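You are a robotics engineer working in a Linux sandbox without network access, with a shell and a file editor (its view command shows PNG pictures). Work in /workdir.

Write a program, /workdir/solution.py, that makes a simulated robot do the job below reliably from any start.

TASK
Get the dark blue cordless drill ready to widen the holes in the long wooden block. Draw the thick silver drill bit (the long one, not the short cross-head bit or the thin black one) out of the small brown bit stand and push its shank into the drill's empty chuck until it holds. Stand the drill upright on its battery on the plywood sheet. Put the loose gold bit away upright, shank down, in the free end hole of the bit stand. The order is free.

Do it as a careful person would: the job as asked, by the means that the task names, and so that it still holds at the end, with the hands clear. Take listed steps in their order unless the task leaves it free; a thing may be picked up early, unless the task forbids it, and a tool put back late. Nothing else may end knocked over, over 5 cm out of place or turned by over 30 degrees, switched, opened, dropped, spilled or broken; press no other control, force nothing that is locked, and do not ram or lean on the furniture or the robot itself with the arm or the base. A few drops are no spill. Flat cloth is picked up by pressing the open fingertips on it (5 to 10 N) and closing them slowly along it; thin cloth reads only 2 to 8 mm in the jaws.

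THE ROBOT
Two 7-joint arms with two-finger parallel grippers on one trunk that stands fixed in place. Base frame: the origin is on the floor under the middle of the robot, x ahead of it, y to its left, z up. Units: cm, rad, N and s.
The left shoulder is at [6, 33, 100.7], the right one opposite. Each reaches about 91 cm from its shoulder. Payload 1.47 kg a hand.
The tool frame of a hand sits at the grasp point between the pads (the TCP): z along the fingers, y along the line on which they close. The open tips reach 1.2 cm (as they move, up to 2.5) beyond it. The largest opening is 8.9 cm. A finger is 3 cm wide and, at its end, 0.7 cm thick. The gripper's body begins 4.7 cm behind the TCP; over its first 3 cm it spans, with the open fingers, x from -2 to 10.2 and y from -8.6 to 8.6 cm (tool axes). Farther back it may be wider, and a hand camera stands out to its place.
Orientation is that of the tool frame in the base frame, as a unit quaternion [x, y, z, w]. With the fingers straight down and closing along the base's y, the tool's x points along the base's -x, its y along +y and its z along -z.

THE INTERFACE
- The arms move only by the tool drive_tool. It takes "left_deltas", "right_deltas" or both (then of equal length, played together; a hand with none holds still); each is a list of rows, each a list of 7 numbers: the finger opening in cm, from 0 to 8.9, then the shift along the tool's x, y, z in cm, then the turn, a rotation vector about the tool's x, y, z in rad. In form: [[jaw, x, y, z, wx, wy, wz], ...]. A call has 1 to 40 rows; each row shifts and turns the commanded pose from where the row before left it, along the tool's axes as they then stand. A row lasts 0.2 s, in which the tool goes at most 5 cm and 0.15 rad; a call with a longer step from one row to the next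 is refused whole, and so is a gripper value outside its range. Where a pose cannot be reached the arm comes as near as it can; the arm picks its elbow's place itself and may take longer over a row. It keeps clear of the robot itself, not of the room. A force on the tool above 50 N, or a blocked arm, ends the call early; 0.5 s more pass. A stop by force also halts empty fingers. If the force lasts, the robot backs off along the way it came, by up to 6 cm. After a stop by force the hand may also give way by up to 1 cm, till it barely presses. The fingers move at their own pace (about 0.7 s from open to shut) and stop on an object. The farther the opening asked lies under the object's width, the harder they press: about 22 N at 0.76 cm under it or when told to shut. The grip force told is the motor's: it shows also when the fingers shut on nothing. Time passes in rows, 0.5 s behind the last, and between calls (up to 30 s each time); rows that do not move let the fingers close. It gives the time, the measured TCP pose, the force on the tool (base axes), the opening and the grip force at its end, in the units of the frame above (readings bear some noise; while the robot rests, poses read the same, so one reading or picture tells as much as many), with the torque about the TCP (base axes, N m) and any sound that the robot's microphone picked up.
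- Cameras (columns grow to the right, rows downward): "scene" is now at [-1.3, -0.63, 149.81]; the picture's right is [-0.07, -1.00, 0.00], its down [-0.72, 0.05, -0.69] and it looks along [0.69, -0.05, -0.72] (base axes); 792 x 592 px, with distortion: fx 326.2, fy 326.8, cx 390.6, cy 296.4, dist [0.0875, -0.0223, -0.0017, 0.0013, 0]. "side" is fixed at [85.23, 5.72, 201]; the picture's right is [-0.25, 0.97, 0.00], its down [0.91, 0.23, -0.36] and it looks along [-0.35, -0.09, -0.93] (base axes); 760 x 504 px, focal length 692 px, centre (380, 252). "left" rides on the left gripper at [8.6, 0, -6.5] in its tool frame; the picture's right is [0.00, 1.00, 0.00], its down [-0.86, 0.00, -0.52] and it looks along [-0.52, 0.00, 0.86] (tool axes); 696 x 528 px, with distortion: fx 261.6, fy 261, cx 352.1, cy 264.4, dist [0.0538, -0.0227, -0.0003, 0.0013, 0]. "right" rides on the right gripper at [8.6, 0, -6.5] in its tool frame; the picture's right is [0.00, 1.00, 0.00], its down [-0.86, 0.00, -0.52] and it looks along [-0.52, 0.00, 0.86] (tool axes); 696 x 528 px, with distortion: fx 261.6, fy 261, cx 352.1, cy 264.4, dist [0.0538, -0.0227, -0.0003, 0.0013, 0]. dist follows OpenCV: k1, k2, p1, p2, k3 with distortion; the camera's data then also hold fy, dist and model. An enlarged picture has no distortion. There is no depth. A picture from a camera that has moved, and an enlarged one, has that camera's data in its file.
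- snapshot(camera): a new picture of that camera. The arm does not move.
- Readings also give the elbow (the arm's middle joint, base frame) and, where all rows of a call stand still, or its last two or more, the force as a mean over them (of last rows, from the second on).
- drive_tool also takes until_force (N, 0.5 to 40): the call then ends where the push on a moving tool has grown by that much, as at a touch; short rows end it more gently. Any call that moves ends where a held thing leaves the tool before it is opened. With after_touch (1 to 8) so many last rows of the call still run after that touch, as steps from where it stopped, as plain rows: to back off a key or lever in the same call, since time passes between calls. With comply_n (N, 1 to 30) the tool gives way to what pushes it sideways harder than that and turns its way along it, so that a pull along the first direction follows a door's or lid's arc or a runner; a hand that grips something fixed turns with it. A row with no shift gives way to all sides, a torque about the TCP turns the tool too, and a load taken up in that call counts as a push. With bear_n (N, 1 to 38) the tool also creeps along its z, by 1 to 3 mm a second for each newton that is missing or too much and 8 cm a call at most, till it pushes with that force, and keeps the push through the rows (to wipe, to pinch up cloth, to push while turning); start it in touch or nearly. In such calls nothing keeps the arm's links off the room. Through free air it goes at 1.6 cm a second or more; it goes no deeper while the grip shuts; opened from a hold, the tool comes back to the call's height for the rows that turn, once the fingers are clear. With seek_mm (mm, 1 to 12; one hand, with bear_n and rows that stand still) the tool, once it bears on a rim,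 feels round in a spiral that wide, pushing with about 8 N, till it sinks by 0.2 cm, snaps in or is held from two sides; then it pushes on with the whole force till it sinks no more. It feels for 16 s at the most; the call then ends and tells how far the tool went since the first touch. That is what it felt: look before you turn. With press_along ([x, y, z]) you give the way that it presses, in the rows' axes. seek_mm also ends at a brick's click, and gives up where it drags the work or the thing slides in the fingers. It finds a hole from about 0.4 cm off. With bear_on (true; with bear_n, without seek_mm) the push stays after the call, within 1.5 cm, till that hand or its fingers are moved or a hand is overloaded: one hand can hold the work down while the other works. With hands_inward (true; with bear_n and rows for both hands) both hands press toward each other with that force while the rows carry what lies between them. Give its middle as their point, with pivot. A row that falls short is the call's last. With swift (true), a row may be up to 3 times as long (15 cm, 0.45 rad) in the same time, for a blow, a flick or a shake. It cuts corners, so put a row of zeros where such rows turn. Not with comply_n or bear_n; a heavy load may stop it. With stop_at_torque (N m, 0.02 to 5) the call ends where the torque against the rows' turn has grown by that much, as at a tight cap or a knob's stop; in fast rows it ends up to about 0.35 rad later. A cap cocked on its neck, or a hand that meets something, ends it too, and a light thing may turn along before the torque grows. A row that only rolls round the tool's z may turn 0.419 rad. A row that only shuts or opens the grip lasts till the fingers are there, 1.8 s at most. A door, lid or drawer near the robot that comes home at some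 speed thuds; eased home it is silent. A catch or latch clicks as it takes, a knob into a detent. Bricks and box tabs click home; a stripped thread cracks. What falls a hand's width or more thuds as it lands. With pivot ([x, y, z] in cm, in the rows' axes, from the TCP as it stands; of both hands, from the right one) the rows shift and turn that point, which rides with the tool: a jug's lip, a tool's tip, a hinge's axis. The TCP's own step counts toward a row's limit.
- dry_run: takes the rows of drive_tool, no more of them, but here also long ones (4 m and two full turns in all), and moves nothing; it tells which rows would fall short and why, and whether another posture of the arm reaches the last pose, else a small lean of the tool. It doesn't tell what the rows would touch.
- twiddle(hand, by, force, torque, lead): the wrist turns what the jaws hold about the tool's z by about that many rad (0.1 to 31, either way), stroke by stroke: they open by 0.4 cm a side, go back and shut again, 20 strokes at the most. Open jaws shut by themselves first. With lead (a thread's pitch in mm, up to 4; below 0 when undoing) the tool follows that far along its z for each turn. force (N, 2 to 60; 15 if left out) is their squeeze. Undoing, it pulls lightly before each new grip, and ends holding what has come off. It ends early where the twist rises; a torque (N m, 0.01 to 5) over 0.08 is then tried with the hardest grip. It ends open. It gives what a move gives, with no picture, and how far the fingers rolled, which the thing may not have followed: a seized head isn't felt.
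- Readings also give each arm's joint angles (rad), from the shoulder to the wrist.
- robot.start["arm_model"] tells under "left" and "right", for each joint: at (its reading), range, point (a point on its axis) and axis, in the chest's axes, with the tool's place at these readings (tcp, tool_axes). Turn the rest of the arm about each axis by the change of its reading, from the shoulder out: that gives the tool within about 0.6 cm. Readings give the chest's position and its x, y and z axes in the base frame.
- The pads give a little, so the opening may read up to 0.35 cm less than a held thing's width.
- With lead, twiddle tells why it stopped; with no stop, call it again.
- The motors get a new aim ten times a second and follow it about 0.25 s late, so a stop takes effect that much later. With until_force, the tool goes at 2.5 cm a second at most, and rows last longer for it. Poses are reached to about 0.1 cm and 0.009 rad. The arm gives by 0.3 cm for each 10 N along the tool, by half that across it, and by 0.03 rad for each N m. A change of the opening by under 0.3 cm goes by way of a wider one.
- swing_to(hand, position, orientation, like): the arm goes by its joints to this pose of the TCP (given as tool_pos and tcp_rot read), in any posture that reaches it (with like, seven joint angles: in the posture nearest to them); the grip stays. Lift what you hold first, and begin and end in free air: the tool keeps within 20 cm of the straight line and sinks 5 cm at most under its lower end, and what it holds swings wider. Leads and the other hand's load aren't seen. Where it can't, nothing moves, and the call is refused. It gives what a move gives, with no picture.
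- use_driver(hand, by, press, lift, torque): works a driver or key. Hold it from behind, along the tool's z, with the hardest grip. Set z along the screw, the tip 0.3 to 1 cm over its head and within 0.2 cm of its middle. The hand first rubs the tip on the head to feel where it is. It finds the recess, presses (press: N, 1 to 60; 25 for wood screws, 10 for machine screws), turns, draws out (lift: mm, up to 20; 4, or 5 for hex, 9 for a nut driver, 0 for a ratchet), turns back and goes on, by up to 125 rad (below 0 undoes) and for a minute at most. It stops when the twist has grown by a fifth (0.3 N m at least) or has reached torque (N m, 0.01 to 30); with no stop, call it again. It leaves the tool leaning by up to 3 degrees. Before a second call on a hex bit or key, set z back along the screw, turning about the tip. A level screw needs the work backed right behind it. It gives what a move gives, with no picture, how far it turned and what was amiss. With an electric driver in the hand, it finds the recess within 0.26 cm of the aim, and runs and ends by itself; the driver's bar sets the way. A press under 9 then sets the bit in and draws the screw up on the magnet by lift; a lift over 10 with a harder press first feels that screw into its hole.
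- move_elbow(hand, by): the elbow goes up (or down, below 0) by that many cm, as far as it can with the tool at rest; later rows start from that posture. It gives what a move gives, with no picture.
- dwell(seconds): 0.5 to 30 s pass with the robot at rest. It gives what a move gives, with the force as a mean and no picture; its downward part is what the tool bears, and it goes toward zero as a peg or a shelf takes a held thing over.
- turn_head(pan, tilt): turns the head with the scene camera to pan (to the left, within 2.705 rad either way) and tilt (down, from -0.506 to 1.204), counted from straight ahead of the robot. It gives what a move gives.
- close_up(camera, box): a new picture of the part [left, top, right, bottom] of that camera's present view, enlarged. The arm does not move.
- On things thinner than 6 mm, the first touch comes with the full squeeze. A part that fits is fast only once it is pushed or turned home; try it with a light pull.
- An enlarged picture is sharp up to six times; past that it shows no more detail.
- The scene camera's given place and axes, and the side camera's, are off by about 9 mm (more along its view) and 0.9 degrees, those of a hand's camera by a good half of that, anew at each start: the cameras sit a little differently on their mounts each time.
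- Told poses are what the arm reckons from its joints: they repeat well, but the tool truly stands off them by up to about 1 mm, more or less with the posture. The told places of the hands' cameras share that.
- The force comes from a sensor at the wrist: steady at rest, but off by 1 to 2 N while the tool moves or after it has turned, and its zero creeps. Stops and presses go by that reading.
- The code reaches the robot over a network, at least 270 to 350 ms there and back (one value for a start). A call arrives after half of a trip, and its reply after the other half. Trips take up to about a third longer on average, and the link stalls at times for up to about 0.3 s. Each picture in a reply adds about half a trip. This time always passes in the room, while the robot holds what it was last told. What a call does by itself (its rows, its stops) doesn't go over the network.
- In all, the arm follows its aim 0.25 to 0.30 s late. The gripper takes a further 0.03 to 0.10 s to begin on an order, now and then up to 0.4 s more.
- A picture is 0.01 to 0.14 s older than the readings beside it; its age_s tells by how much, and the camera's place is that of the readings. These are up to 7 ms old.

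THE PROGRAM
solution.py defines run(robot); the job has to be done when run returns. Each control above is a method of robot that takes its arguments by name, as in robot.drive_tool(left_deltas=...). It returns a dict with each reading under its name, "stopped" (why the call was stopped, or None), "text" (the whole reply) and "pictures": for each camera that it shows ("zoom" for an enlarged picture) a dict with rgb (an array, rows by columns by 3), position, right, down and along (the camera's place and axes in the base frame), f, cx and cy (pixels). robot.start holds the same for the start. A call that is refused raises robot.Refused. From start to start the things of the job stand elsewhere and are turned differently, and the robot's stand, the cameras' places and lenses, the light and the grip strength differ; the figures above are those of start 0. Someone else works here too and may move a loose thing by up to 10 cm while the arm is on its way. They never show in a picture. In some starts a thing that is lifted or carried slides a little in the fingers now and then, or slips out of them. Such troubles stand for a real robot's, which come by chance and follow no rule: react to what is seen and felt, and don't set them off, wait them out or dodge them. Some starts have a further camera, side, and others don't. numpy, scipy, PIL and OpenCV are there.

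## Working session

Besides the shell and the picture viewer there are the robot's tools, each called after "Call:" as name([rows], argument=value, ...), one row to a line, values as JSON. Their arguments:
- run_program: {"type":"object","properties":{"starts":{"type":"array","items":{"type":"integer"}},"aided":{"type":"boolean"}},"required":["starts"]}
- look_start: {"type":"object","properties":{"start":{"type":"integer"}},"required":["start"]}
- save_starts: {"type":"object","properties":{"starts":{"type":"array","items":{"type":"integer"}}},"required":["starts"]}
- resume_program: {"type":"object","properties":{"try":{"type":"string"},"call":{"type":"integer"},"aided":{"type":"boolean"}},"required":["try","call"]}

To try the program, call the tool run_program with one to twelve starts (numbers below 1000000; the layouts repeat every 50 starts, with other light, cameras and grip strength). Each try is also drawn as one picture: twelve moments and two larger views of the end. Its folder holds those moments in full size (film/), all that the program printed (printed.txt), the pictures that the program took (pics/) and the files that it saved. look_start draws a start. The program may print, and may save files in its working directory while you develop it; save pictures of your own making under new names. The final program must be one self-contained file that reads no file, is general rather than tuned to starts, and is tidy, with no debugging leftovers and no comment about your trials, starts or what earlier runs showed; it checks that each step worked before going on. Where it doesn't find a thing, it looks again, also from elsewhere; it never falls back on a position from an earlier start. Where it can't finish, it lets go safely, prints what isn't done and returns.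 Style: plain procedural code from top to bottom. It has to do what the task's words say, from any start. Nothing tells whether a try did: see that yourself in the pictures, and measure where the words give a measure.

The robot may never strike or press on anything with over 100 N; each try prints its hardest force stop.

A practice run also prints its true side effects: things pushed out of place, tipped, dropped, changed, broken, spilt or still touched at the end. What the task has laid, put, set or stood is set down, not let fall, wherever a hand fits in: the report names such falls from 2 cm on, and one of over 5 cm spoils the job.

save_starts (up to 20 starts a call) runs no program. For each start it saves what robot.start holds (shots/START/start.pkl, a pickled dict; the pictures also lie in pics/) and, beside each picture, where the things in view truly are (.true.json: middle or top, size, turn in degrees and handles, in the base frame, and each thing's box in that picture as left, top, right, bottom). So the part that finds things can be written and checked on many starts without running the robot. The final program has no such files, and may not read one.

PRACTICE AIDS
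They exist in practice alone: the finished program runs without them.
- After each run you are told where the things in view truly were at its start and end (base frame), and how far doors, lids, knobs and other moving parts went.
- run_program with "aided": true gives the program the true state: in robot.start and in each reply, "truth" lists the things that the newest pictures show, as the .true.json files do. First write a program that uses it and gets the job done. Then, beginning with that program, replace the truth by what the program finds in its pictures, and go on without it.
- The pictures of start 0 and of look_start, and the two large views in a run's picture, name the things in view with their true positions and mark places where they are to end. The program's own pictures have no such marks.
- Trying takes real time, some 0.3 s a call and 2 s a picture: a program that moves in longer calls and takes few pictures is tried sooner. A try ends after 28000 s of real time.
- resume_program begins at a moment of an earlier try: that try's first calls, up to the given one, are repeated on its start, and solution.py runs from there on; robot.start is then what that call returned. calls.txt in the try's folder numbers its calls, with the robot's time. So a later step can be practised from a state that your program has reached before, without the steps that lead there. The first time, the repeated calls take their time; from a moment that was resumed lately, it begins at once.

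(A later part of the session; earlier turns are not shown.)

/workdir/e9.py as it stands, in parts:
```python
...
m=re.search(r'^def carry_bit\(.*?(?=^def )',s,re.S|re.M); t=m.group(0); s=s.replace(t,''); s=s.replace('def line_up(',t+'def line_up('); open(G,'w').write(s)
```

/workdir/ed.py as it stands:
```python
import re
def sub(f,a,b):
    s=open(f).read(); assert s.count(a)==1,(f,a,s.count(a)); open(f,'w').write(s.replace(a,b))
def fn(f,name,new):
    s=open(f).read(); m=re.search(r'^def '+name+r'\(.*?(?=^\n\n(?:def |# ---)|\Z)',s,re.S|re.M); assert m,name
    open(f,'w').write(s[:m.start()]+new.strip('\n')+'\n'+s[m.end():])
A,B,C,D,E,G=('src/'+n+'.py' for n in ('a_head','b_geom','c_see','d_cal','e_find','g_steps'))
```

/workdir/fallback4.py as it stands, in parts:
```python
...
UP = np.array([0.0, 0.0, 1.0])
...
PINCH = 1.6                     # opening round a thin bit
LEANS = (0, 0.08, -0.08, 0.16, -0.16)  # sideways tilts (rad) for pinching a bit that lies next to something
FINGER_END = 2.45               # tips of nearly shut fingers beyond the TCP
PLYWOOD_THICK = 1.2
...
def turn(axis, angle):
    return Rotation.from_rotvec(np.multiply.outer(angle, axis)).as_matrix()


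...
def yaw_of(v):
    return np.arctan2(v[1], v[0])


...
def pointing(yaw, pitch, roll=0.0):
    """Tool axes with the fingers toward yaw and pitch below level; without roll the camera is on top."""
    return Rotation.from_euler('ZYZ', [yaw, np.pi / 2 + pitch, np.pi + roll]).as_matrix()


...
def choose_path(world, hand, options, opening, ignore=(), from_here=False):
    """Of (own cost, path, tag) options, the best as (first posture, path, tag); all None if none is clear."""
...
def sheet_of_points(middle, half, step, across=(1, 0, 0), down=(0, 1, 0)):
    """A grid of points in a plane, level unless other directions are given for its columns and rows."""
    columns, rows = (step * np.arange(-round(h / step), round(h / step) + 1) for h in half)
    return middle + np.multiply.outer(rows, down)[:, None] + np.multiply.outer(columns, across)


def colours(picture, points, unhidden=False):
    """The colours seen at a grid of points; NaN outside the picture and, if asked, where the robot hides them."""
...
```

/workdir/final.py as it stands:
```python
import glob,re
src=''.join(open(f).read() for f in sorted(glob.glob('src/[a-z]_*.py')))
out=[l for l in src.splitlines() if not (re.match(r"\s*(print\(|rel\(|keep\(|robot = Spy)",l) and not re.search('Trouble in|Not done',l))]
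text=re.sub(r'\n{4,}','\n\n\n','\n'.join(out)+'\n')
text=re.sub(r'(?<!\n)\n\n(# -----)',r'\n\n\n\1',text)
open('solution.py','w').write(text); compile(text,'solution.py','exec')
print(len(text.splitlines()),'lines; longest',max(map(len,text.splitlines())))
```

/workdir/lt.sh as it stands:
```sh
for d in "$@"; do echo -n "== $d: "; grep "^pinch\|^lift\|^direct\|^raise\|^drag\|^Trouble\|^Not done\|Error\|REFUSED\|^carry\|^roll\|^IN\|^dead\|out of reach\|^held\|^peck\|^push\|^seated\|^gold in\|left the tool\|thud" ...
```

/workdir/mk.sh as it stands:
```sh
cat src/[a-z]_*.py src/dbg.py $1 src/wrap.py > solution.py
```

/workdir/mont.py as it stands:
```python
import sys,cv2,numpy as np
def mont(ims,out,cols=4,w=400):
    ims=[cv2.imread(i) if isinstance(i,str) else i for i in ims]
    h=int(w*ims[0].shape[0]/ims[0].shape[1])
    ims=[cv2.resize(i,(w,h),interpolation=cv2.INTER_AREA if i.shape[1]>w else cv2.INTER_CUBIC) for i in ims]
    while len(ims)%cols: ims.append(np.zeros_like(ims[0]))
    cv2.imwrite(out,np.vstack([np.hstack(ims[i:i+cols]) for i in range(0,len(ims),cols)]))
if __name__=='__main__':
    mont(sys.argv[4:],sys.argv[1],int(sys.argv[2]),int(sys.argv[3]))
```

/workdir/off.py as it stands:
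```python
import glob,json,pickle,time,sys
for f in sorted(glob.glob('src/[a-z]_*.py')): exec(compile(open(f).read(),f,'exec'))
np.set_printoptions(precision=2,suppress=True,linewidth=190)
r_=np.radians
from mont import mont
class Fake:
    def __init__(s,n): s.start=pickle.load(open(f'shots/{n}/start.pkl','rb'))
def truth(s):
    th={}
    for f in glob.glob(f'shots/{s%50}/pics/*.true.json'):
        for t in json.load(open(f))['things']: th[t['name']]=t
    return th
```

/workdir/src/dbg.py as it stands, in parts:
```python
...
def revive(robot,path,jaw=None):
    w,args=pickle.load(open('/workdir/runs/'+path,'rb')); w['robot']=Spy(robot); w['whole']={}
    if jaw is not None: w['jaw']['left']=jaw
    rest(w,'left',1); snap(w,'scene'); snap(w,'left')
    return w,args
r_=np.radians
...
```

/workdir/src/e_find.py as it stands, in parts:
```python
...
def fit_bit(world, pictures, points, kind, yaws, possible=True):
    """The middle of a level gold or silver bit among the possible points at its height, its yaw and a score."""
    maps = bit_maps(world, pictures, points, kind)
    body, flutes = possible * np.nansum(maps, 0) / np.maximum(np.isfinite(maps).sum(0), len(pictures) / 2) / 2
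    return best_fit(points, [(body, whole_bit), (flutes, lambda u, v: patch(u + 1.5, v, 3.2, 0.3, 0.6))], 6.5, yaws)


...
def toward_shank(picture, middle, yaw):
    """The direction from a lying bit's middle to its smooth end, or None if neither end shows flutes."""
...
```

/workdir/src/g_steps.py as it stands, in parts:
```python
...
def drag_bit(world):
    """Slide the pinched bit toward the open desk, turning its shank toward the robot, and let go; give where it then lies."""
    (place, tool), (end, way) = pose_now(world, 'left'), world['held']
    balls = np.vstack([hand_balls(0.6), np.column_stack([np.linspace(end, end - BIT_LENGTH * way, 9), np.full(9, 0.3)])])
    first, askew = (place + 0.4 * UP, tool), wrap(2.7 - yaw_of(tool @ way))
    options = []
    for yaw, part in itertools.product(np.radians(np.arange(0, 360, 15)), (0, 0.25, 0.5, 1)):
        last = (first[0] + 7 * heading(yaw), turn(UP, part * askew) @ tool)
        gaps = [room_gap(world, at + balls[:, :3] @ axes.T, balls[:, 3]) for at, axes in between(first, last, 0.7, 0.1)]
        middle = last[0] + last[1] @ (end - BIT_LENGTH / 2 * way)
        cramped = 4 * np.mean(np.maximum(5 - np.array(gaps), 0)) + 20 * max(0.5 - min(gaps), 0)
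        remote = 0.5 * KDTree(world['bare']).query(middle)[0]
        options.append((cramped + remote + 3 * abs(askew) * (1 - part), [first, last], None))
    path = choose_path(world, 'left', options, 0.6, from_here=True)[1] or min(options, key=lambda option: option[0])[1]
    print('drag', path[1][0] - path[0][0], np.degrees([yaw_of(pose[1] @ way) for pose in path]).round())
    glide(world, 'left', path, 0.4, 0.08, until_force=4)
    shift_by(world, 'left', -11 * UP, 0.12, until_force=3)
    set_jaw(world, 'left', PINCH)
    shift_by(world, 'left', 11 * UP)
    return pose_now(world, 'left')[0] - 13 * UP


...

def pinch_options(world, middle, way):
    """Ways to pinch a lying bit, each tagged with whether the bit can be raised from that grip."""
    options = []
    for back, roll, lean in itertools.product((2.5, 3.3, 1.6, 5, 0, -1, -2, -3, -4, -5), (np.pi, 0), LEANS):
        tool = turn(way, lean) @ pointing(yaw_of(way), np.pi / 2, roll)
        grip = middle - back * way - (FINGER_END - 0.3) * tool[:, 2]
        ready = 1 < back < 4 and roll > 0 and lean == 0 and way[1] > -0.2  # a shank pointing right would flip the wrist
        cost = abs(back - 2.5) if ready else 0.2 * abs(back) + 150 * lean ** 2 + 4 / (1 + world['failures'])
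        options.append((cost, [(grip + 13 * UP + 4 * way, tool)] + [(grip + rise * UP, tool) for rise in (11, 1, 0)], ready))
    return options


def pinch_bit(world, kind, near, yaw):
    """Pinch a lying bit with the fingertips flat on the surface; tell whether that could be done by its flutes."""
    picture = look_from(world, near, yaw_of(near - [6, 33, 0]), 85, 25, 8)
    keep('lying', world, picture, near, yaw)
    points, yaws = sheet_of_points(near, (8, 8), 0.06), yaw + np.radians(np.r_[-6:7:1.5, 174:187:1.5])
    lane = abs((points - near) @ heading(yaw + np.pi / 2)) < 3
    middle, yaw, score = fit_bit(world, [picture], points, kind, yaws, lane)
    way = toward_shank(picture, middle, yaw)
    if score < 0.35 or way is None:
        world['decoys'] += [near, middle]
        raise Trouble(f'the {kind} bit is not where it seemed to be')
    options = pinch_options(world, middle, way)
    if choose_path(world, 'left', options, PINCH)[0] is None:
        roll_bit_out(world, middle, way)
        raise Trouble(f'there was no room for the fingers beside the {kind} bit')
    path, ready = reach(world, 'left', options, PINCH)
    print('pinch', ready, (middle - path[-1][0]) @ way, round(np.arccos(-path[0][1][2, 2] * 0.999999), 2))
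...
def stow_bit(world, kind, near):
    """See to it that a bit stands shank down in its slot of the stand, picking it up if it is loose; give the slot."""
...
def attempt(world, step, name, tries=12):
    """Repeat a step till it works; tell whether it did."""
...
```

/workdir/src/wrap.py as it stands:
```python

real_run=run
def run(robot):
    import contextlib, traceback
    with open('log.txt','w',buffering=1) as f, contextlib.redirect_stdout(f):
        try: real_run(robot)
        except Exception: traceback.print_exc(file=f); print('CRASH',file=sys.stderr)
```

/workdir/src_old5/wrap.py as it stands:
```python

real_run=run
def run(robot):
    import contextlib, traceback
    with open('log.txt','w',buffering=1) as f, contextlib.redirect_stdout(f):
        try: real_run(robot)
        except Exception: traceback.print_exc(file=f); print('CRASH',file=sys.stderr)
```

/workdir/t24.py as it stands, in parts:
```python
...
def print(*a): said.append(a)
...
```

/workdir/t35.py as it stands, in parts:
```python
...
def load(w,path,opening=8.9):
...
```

```bash
cd /workdir && for s in 271 218 219 220 222 223; do grep "drop at" runs/062_start$s/log.txt; sh lt.sh runs/062_start$s | sed 's/Trouble in fitting the silver bit: /!/g' | cut -c1-1300; done
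```

```text
drop at [ 60.25   6.05 101.94]
== runs/062_start271: carry 95 [ 57. -26. 106.32];lift [77.9 27.61 76.12] [ 0.25 -0.06 -0.97];direct True;124 play<rest<glide<carry_bit thud;!the left arm was stopped on its way;!the silver bit is not in sight;!the silver bit is not where it seemed to be;!the silver bit is not where it seemed to be;!the silver bit is not in sight;!the silver bit is not where it seemed to be;Not done: fitting the silver bit;
drop at [ 49.84   5.21 102.22]
== runs/062_start218: carry 95 [ 57. -31. 106.27];lift [56.15 24.29 76.07] [-0. -0. -1.];direct True;127 play<rest<glide<carry_bit thud;!the left arm was stopped on its way;!the left arm has no clear way there;!the left arm has no clear way there;!the left arm has no clear way there;!the left arm has no clear way there;!the left arm has no clear way there;Not done: fitting the silver bit;
drop at [ 47.94   7.88 102.02]
== runs/062_start219: carry 95 [ 57. -26. 106.25];lift [50.93 21.41 76.05] [ 0. 0. -1.];direct True;130 play<rest<glide<carry_bit thud;!the left arm was stopped on its way;!the silver bit is not where it seemed to be;!the silver bit is not in sight;!the silver bit is not in sight;!the silver bit is not in sight;!the silver bit is not in sight;Not done: fitting the silver bit;
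drop at [ 50.47   2.45 103.07]
== runs/062_start220: carry 95 [ 53. -21. 106.25];lift [60.47 13.57 76.05] [ 0. -0. -1.];direct True;127 play<rest<glide<carry_bit thud;!the left arm was stopped on its way;!the silver bit is not in sight;pinch False -1.00 0.08;drag [-6.06 3.5 0. ] [26. 26.];pinch False -3.99 0.0;drag [-1.81 6.76 0. ] [29. 92.];pinch False -2.0 0.0;drag [-3.5 6.06 0. ] [ 90. 155.];pinch True 1.6 0.0;raise (0, -120);direct True;held [-6.35 0. 2.07] 180.0 0.94;p;seated True 2.27;lift [60.4 13.57 76.05] [ 0. -0. -1.];direct True;held [-0.33 0. 8. ] 93.00 0.81;p;p;p;p;p;p;p;p;p;p;p;p;p;p;p;p;p;p;p;p;p;p;p;p;p;p;p;p;p;p;p;p;p;p;p;p;p;p;p;p;!the silver bit did not go into the chuck;direct True;held [-0.21 0. 7.77] 91.00 0.94;p;p;push 14 2.58 True;
drop at [ 44.55 -14.25 106.  ]
== runs/062_start222: carry 95 [ 57. -26. 106.16];lift [65.13 8.58 75.96] [ 0. -0. -1.];direct True;!the left arm was stopped on its way;direct True;held [-0.36 0. 7.95] 92.00 0.96;p;push 14 2.53 True;
drop at [45.2  11.17 99.87]
== runs/062_start223: carry 95 [ 57. -31. 106.2];lift [44.89 18.11 76. ] [ 0. -0. -1.];direct True;129 play<rest<glide<carry_bit thud;!the left arm was stopped on its way;pinch False 0.0 0.0;drag [-4.95 4.95 0. ] [-68. -68.];pinch False 0.0 0.0;drag [-3.5 6.06 0. ] [ -66. -135.];214 play<rest<set_jaw<drag_bit thud;REF;!the silver bit is not where it seemed to be;!the silver bit is not where it seemed to be;!the silver bit is not in sight;!the silver bit is not where it seemed to be;!the silver bit is not in sight;Not done: fitting the silver bit;
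```

```bash
cd /workdir && python3 - <<'EOF'
import cv2,glob
from mont import mont
ims=[]
for s in (271,218,219,223):
    f=sorted(glob.glob(f'runs/062_start{s}/film/*.png'))[-1]; im=cv2.imread(f); print(im.shape); h,w=im.shape[:2]
    ims.append(im[int(.25*h):int(.8*h),int(.25*w):int(.8*w)])
mont(ims,'v/m.png',2,620)
EOF
```

```text
(400, 640, 3)
(400, 640, 3)
(400, 640, 3)
(400, 640, 3)
```

View /workdir/v/m.png

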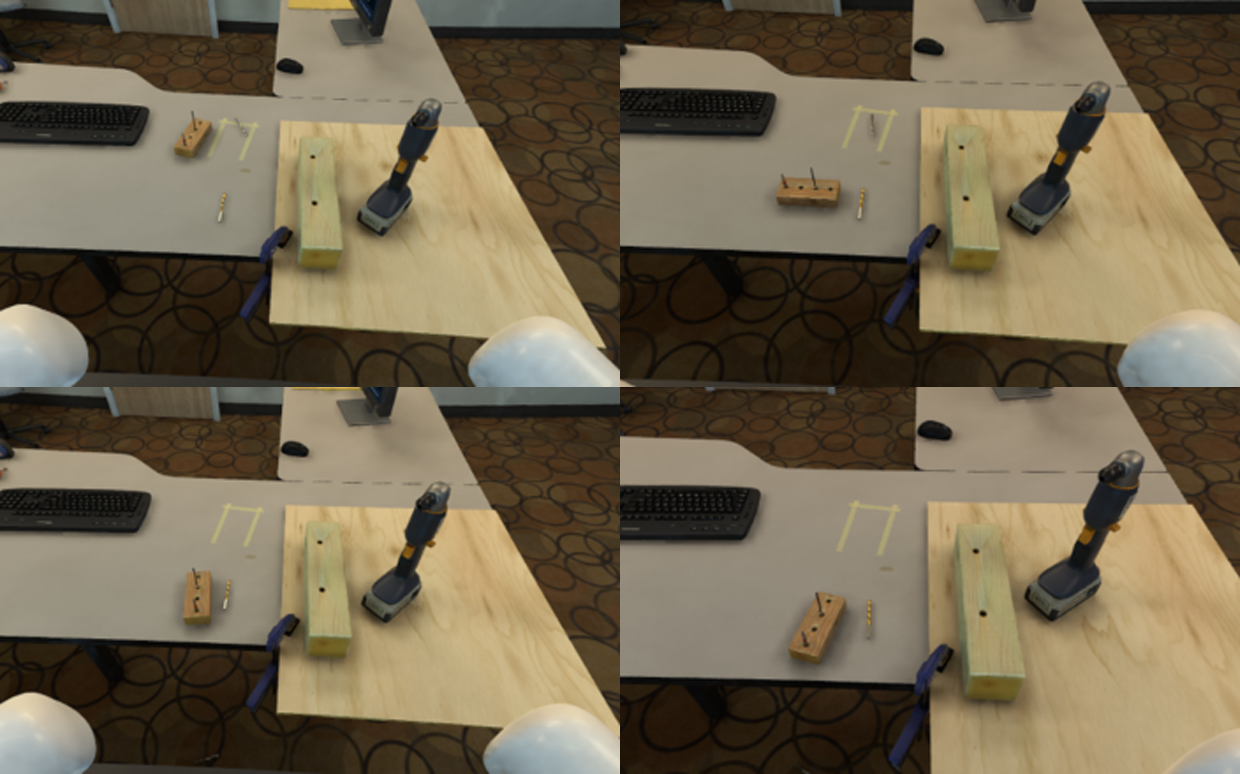

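```bash
cd /workdir && cat > t39.py <<'EOF'
from t35 import *
ims=[]
for s in (271,218):
  for f in sorted(glob.glob(f'runs/062_start{s}/k*lying.pkl'))[:3]:
    w,(p,near,yaw)=pickle.load(open(f,'rb'))
    points, yaws = sheet_of_points(near, (8, 8), 0.06), yaw + np.radians(np.r_[-6:7:1.5, 174:187:1.5])
    m,y,sc=fit_bit(w,[p],points,'silver',yaws); print(f[9:],near,m,round(np.degrees(y)%360),round(sc,2),end=' '); toward_shank(p,m,y)
    ims.append(np.uint8(np.nan_to_num(colours(p,points)))[...,::-1])
w,_=pickle.load(open(sorted(glob.glob('runs/062_start271/k*lying.pkl'))[0],'rb')); w['decoys']=[]
names=[n[:-4] for n in sorted(glob.glob('runs/062_start271/pics/*.png'))]
i=[k for k,n in enumerate(names) if 'scene' in n][2]
pts=sheet_of_points(np.array([80,13,w['desk']+.35]),(12,12),0.18)
for grp in (names[i-11:i-8],names[i-8:i+1]):
    ps=[load(w,n,1.6) for n in grp]; print(fit_bit(w,ps,pts,'silver',r_(np.arange(0,360,5))),[round(float(fit_bit(w,[p],pts,'silver',r_(np.arange(0,360,5)))[2]),2) for p in ps])
    ims+=[np.uint8(np.nan_to_num(colours(p,pts)))[...,::-1] for p in ps[:3]]
mont(ims,'v/m.png',6,200)
EOF
python3 t39.py; grep -B3 "no clear way" runs/062_start218/log.txt | head -5 | cut -c1-200
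```

```text
start271/k07_lying.pkl [49.4   1.36 76.67] [47.66  1.06 76.67] 357 0.33 ends [0.03 0.06]
start271/k10_lying.pkl [56.96  1.54 76.67] [55.04  1.3  76.67] 0 0.33 ends [0.01 0.01]
start271/k15_lying.pkl [49.58  1.36 76.67] [47.84  1.24 76.67] 2 0.32 ends [0.01 0.12]
start218/k05_lying.pkl [82.16  9.82 75.42] [82.22  9.7  75.42] 8 0.61 ends [0.02 0.1 ]
start218/k08_lying.pkl [82.16  9.82 75.42] [82.16  9.64 75.42] 8 0.61 ends [0.02 0.09]
start218/k11_lying.pkl [81.98  9.82 75.42] [82.16  9.64 75.42] 8 0.61 ends [0.02 0.09]
(array([84.32, 12.64, 75.47]), np.float64(3.6651914291880923), np.float32(0.43063956)) [0.49, 0.38, 0.46]
(array([87.02, 13.9 , 75.47]), np.float64(0.5235987755982988), np.float32(0.34109032)) [0.39, 0.23, 0.31, 0.37, 0.39, 0.42, 0.43, 0.45, 0.37]
   # 169 play<rest<look_from<pinch_bit l t 338.9 [78.33, 13.67, 91.92] F [0.1, 0.1, -0.1] op 1.6 0.0 q [ 0.2  0.9  0.1  0.8  0.1  1.1 -0.6]  {'_mean force': [0.13, 0.27, -0.21]}
   # 170 close_up {'camera': 'left', 'box': [236, 113, 466, 287]}
ends [0.02 0.1 ]
Trouble in fitting the silver bit: the left arm has no clear way there
--
```

View /workdir/v/m.png

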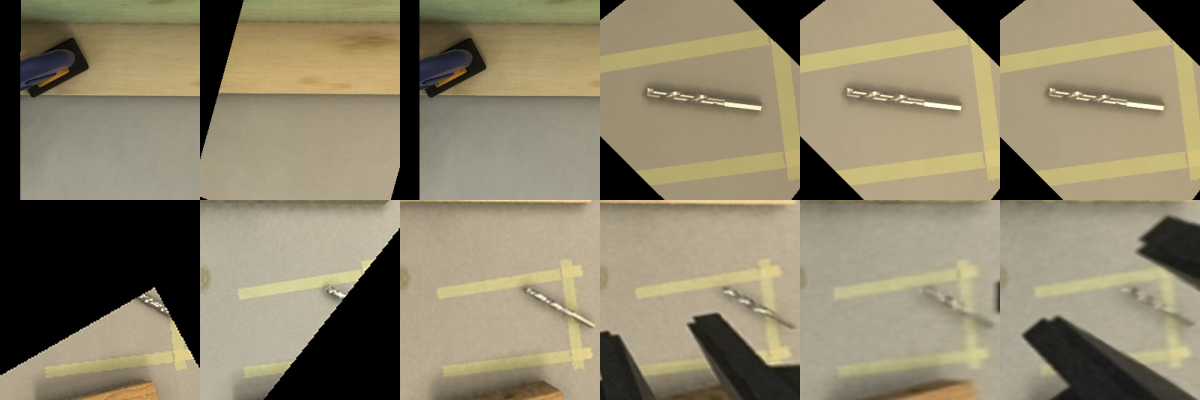

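```bash
cd /workdir && python3 - <<'EOF'
exec(open('ed.py').read())
sub(G,"if score < 0.35 or way is None:","if score < 0.4 or way is None:")
sub(A,"""LEANS = (0, 0.08, -0.08, 0.16, -0.16)  # sideways tilts (rad) for pinching a bit that lies next to something
""","""LEANS = (0.08, -0.08, 0.16, -0.16)  # sideways tilts (rad) for pinching a bit that lies next to something
SLANTS = (0.3, -0.3, 0.6, -0.6)     # lengthwise tilts for one that lies far off
""")
fn(G,'pinch_options','''def pinch_options(world, middle, way):
    """Ways to pinch a lying bit, each tagged with whether the bit can be raised from that grip."""
    tilts = [(0, 0)] + [(lean, 0) for lean in LEANS] + [(0, slant) for slant in SLANTS]
    options = []
    for back, roll, (lean, slant) in itertools.product((2.5, 3.3, 1.6, 5, 0, -1, -2, -3, -4, -5), (np.pi, 0), tilts):
        tool = turn(way, lean) @ pointing(yaw_of(way), np.pi / 2 + slant, roll)
        corner = -1.2 * np.sign(tool[2, 0]) if slant else 0
        grip = middle - (0.7 * back if slant else back) * way - tool @ [corner, 0, FINGER_END - 0.3]
        ready = 1 < back < 4 and roll > 0 and lean == slant == 0 and way[1] > -0.2  # a shank pointing right would flip the wrist
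        cost = abs(back - 2.5) if ready else 0.2 * abs(back) + 150 * lean ** 2 + 15 * abs(slant) + 4 / (1 + world['failures'])
        options.append((cost, [(grip + 13 * UP + 4 * way, tool)] + [(grip + rise * UP, tool) for rise in (11, 1, 0)], ready))
    return options
''')
sub(G,"""        remote = 0.5 * KDTree(world['bare']).query(middle)[0]
""","""        remote = 0.5 * KDTree(world['bare']).query(middle)[0] + 0.5 * max(world['bare'][:, 0].min() - middle[0], 0) ** 2
""")
EOF
cat > t40.py <<'EOF'
from t35 import *
for f in ['runs/062_start218/k05_lying.pkl']+sorted(glob.glob('runs/062_start223/k*lying.pkl'))[:2]+['runs/052_start99/k05_lying.pkl']:
    w,(p,near,yaw)=pickle.load(open(f,'rb')); w.setdefault('dead ends',[])
    way=toward_shank(p,near,yaw); t=time.process_time()
    s,path,ready=choose_path(w,'left',pinch_options(w,near,way),PINCH)
    print(near,way,path and (path[-1][0],path[-1][1][:,2]),ready,s,round(time.process_time()-t,1),w['bare'][:,0].min(),len(w['bare']))
EOF
python3 t40.py; cat > x23.py <<'EOF'
def run(robot):
    import glob
    s=218 if robot.start['left_tool_pos'][0]>70 else 223
    w,(pic,near,yaw)=revive(robot,sorted(glob.glob(f'/workdir/runs/062_start{s}/k*lying.pkl'))[0][14:])
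    attempt(w,lambda w: stow_bit(w,'silver',near),'silver',4)
EOF
sh mk.sh x23.py; grep -B2 -m1 "^ends" runs/062_start223/log.txt | cut -c1-120
```

```text
ends [0.04 0.1 ]
[82.16  9.82 75.42] [0.98 0.17 0.  ] (array([80.84,  9.59, 77.87]), array([ 0.56,  0.1 , -0.83])) False [ 0.37  1.06 -0.07  0.81 -0.33  0.77 -2.44] 0.6 49.0 408
ends [0.02 0.12]
[41.66  7.3  75.35] [ 0.34 -0.94  0.  ] (array([41.66,  7.3 , 77.5 ]), array([ 0., -0., -1.])) False [ 0.54  0.08  0.13  2.13 -0.01  0.93 -0.54] 0.4 46.0 513
ends [0.02 0.12]
[36.62 12.16 75.35] [ 0.34 -0.94  0.  ] (array([36.62, 12.16, 77.5 ]), array([ 0., -0., -1.])) False [ 0.48 -0.14  0.17  2.38  0.03  0.9  -0.59] 0.4 46.0 513
ends [0.01 0.24]
[49.58 15.04 75.38] [-1.  0.  0.] (array([54.58, 15.21, 77.53]), array([-0.  , -0.08, -1.  ])) False [ 0.47  0.08 -0.12  2.13  0.11  0.9   0.28] 0.7 45.0 464
   # 172 play<rest<look_from<pinch_bit l t 340.4 [47.01, 8.7, 91.8] F [0.3, -0.9, 0.2] op 1.59 0.1 q [ 0.4  0.2  0.1  1.
   # 173 close_up {'camera': 'left', 'box': [236, 111, 467, 286]}
ends [0.01 0.07]
```

Call:
resume_program(try="062_start218", call=169, aided=true)

```text
start 218: the program ran to its end; ended at 611 s after 131 calls; force stops 0; side effects: drill is still touched; picture: runs/063_start218/film.png
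truly, at the start (base frame, cm): drill chuck middle [65.0, 21.0, 106.2], turned to -0.0 degrees (shut 0.0, open 360.0); cordless angle drill middle [65.0, 23.1, 94.4], turned -90.0 degrees; plywood sheet top [62.0, -32.0, 76.2], turned 90.0 degrees; gold drill bit middle [54.8, 10.0, 75.3], turned 90.0 degrees; first bit stand hole top [56.1, 17.3, 76.0], turned -91.0 degrees; bar clamp middle [42.4, -4.5, 68.1], turned 152.0 degrees; wooden block middle [55.6, -14.2, 80.6], turned 90.0 degrees
truly, at the end (base frame, cm): drill chuck middle [53.0, -29.3, 107.4], turned to -0.8 degrees (shut 0.0, open 360.0); cordless angle drill middle [54.5, -30.7, 95.6], turned 137.0 degrees; plywood sheet top [62.0, -32.0, 76.2], turned 90.0 degrees; gold drill bit middle [54.8, 10.0, 75.3], turned 90.0 degrees; first bit stand hole top [56.1, 17.2, 76.0], turned -91.0 degrees; drill direction switch middle [54.8, -31.6, 97.4], slid to 0.5 (shut -0.5, open 0.5); drill trigger middle [54.2, -30.4, 94.1], slid to -0.0 (shut 0.0, open 0.7); thick silver drill bit middle [56.1, 24.3, 80.7], turned -93.0 degrees; thin black drill bit middle [56.2, 20.7, 80.7], turned -91.0 degrees; cross-head driver bit middle [56.3, 27.7, 79.5], turned -91.0 degrees; two amp-hour battery pack middle [54.3, -30.5, 79.8], turned 137.0 degrees; bit stand middle [56.2, 22.5, 76.7], turned -1.0 degrees; plywood sheet middle [58.2, -35.8, 75.6], turned 90.0 degrees; wooden block middle [55.7, -14.2, 80.6], turned 90.0 degrees; bar clamp middle [42.4, -4.5, 68.1], turned 152.0 degrees; masking tape strip middle [81.2, 15.7, 75.0], turned 172.0 degrees
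truly, parts that move: drill chuck turns from 0 (shut) to 360 (open) degrees: -0 at the start, -0.8 to -0 on the way, -0.8 at the end; drill direction switch slides from -5 (shut) to 5 (open) mm: 5 at the start, 5 to 5 on the way, 5 at the end; drill trigger slides from 0 (shut) to 7 (open) mm: -0 at the start, -0 to -0 on the way, -0 at the end; escape key slides from 0 (shut) to 4 (open) mm: -0 at the start, -0 to -0 on the way, -0 at the end; accent key slides from 0 (shut) to 4 (open) mm: -0 at the start, -0 to -0 on the way, -0 at the end; sliding clamp jaw slides from 0 (shut) to 135 (open) mm: 41.7 at the start, 41.7 to 41.7 on the way, 41.7 at the end; clamp pump lever turns from 0 (shut) to 19 (open) degrees: -0 at the start, -0 to -0 on the way, -0 at the end; f-one key slides from 0 (shut) to 4 (open) mm: -0 at the start, -0 to -0 on the way, -0 at the end
```

Call:
resume_program(try="062_start223", call=172, aided=true)

```text
start 223: the program ran to its end; ended at 612 s after 134 calls; force stops 0; side effects: drill is still touched; picture: runs/064_start223/film.png
truly, at the start (base frame, cm): drill chuck middle [60.0, 21.0, 106.2], turned to -0.0 degrees (shut 0.0, open 360.0); cordless angle drill middle [60.0, 23.1, 94.4], turned -90.0 degrees; plywood sheet top [57.0, -32.0, 76.2], turned 90.0 degrees; gold drill bit middle [49.8, 10.0, 75.3], turned 90.0 degrees; first bit stand hole top [51.6, 16.3, 76.0], turned -15.0 degrees
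truly, at the end (base frame, cm): drill chuck middle [55.1, -29.4, 107.4], turned to -2.0 degrees (shut 0.0, open 360.0); cordless angle drill middle [56.3, -31.0, 95.6], turned 127.0 degrees; plywood sheet top [57.0, -32.0, 76.2], turned 90.0 degrees; gold drill bit middle [62.6, -0.7, 75.3], turned 47.0 degrees; first bit stand hole top [51.6, 16.3, 76.0], turned -15.0 degrees; drill direction switch middle [56.4, -31.9, 97.4], slid to 0.5 (shut -0.5, open 0.5); drill trigger middle [56.1, -30.7, 94.1], slid to -0.0 (shut 0.0, open 0.7); thick silver drill bit middle [44.9, 18.0, 80.7], turned 107.0 degrees; thin black drill bit middle [48.2, 17.1, 80.7], turned -15.0 degrees; cross-head driver bit middle [41.4, 18.9, 79.5], turned -15.0 degrees; two amp-hour battery pack middle [56.2, -30.8, 79.8], turned 127.0 degrees; bit stand middle [46.5, 17.6, 76.7], turned 75.0 degrees; bar clamp middle [37.4, -4.5, 68.1], turned 152.0 degrees; plywood sheet middle [53.1, -35.8, 75.6], turned 90.0 degrees; wooden block middle [50.6, -14.2, 80.6], turned 90.0 degrees; sliding clamp jaw middle [34.7, -3.1, 67.6], slid to 4.17 (shut 0.0, open 13.5)
truly, parts that move: drill chuck turns from 0 (shut) to 360 (open) degrees: -0 at the start, -2 to -0 on the way, -2 at the end; drill direction switch slides from -5 (shut) to 5 (open) mm: 5 at the start, 5 to 5 on the way, 5 at the end; drill trigger slides from 0 (shut) to 7 (open) mm: -0 at the start, -0 to -0 on the way, -0 at the end; escape key slides from 0 (shut) to 4 (open) mm: -0 at the start, -0 to -0 on the way, -0 at the end; f-one key slides from 0 (shut) to 4 (open) mm: -0 at the start, -0 to -0 on the way, -0 at the end; f-two key slides from 0 (shut) to 4 (open) mm: -0 at the start, -0 to -0 on the way, -0 at the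 end; f-three key slides from 0 (shut) to 4 (open) mm: -0 at the start, -0 to -0 on the way, -0 at the end; f-four key slides from 0 (shut) to 4 (open) mm: -0 at the start, -0 to -0 on the way, -0 at the end
```

```bash
cd /workdir && sh lt.sh runs/063* runs/064* | cut -c1-1200
```

```text
== runs/063_start218: pinch False 1.34 0.6;drag [-3.5 6.06 0. ] [ 8. 45.];pinch False 4.99 0.16;drag [-1.81 6.76 0. ] [ 50. 155.];pinch True 2.50 0.0;raise (0, -80);direct False;REF;REF;REF;REF;REF;held [-7.53 0. 2.14] 179.0 0.75;p;seated True 2.38;
== runs/064_start223: pinch False 0.0 0.0;drag [7. 0. 0.] [-67. -67.];pinch False 0.0 0.0;drag [ 6.76 -1.81 0. ] [-65. 155.];pinch True 2.50 0.0;raise (0, -130);direct True;held [-7.42 0. 2.15] 180.0 0.93;p;seated True 2.38;
```

```bash
cd /workdir && python3 final.py && python3 lint.py; diff fallback4.py solution.py; grep -n "open(\|pickle\|truth\|print(" solution.py
```

```text
1387 lines; longest 130
unused top {'run'}
17c17,18
< LEANS = (0, 0.08, -0.08, 0.16, -0.16)  # sideways tilts (rad) for pinching a bit that lies next to something
---
> LEANS = (0.08, -0.08, 0.16, -0.16)  # sideways tilts (rad) for pinching a bit that lies next to something
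> SLANTS = (0.3, -0.3, 0.6, -0.6)     # lengthwise tilts for one that lies far off
734c735
<             maps.append([odd * metal, metal * ramp(cv2.cornerMinEigenVal(excess[..., 0], int(0.8 / step)) / step ** 2, 0, 0.06)])
---
>             maps.append([odd * metal, metal * ramp(cv2.cornerMinEigenVal(excess[..., 0], int(0.8 / step)), 0, 0.002)])
918c919
<         filled = looks[slot, 0] < 0.6 and (kind == 'silver' or gold_stands_in(world, pictures[0], near, yaw))
---
>         filled = looks[slot, 0] < 0.78 and (kind == 'silver' or gold_stands_in(world, pictures[0], near, yaw))
1099c1100
<         remote = 0.5 * KDTree(world['bare']).query(middle)[0]
---
>         remote = 0.5 * KDTree(world['bare']).query(middle)[0] + 0.5 * max(world['bare'][:, 0].min() - middle[0], 0) ** 2
1142a1144
>     tilts = [(0, 0)] + [(lean, 0) for lean in LEANS] + [(0, slant) for slant in SLANTS]
1144,1148c1146,1151
<     for back, roll, lean in itertools.product((2.5, 3.3, 1.6, 5, 0, -1, -2, -3, -4, -5), (np.pi, 0), LEANS):
<         tool = turn(way, lean) @ pointing(yaw_of(way), np.pi / 2, roll)
<         grip = middle - back * way - (FINGER_END - 0.3) * tool[:, 2]
<         ready = 1 < back < 4 and roll > 0 and lean == 0 and way[1] > -0.2  # a shank pointing right would flip the wrist
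<         cost = abs(back - 2.5) if ready else 0.2 * abs(back) + 150 * lean ** 2 + 4 / (1 + world['failures'])
---
>     for back, roll, (lean, slant) in itertools.product((2.5, 3.3, 1.6, 5, 0, -1, -2, -3, -4, -5), (np.pi, 0), tilts):
>         tool = turn(way, lean) @ pointing(yaw_of(way), np.pi / 2 + slant, roll)
>         corner = -1.2 * np.sign(tool[2, 0]) if slant else 0
>         grip = middle - (0.7 * back if slant else back) * way - tool @ [corner, 0, FINGER_END - 0.3]
>         ready = 1 < back < 4 and roll > 0 and lean == slant == 0 and way[1] > -0.2  # a shank pointing right would flip the wrist
>         cost = abs(back - 2.5) if ready else 0.2 * abs(back) + 150 * lean ** 2 + 15 * abs(slant) + 4 / (1 + world['failures'])
1157c1160,1161
<     middle, yaw, score = fit_bit(world, [picture], points, kind, yaws)
---
>     lane = abs((points - near) @ heading(yaw + np.pi / 2)) < 3
>     middle, yaw, score = fit_bit(world, [picture], points, kind, yaws, lane)
1159c1163
<     if score < 0.45 or way is None:
---
>     if score < 0.4 or way is None:
1168c1172
<     seen, _, score = fit_bit(world, [snap(world, 'left', middle, 8)], points, kind, yaws)
---
>     seen, _, score = fit_bit(world, [snap(world, 'left', middle, 8)], points, kind, yaws, lane)
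1370:            print(f'Trouble in {name}: {trouble}')
1371:    print(f'Not done: {name}')
1378:        print('Not done: standing the drill on the plywood, fitting the silver bit and putting the gold bit away')
1385:        print('Not done: fitting the silver bit')
```

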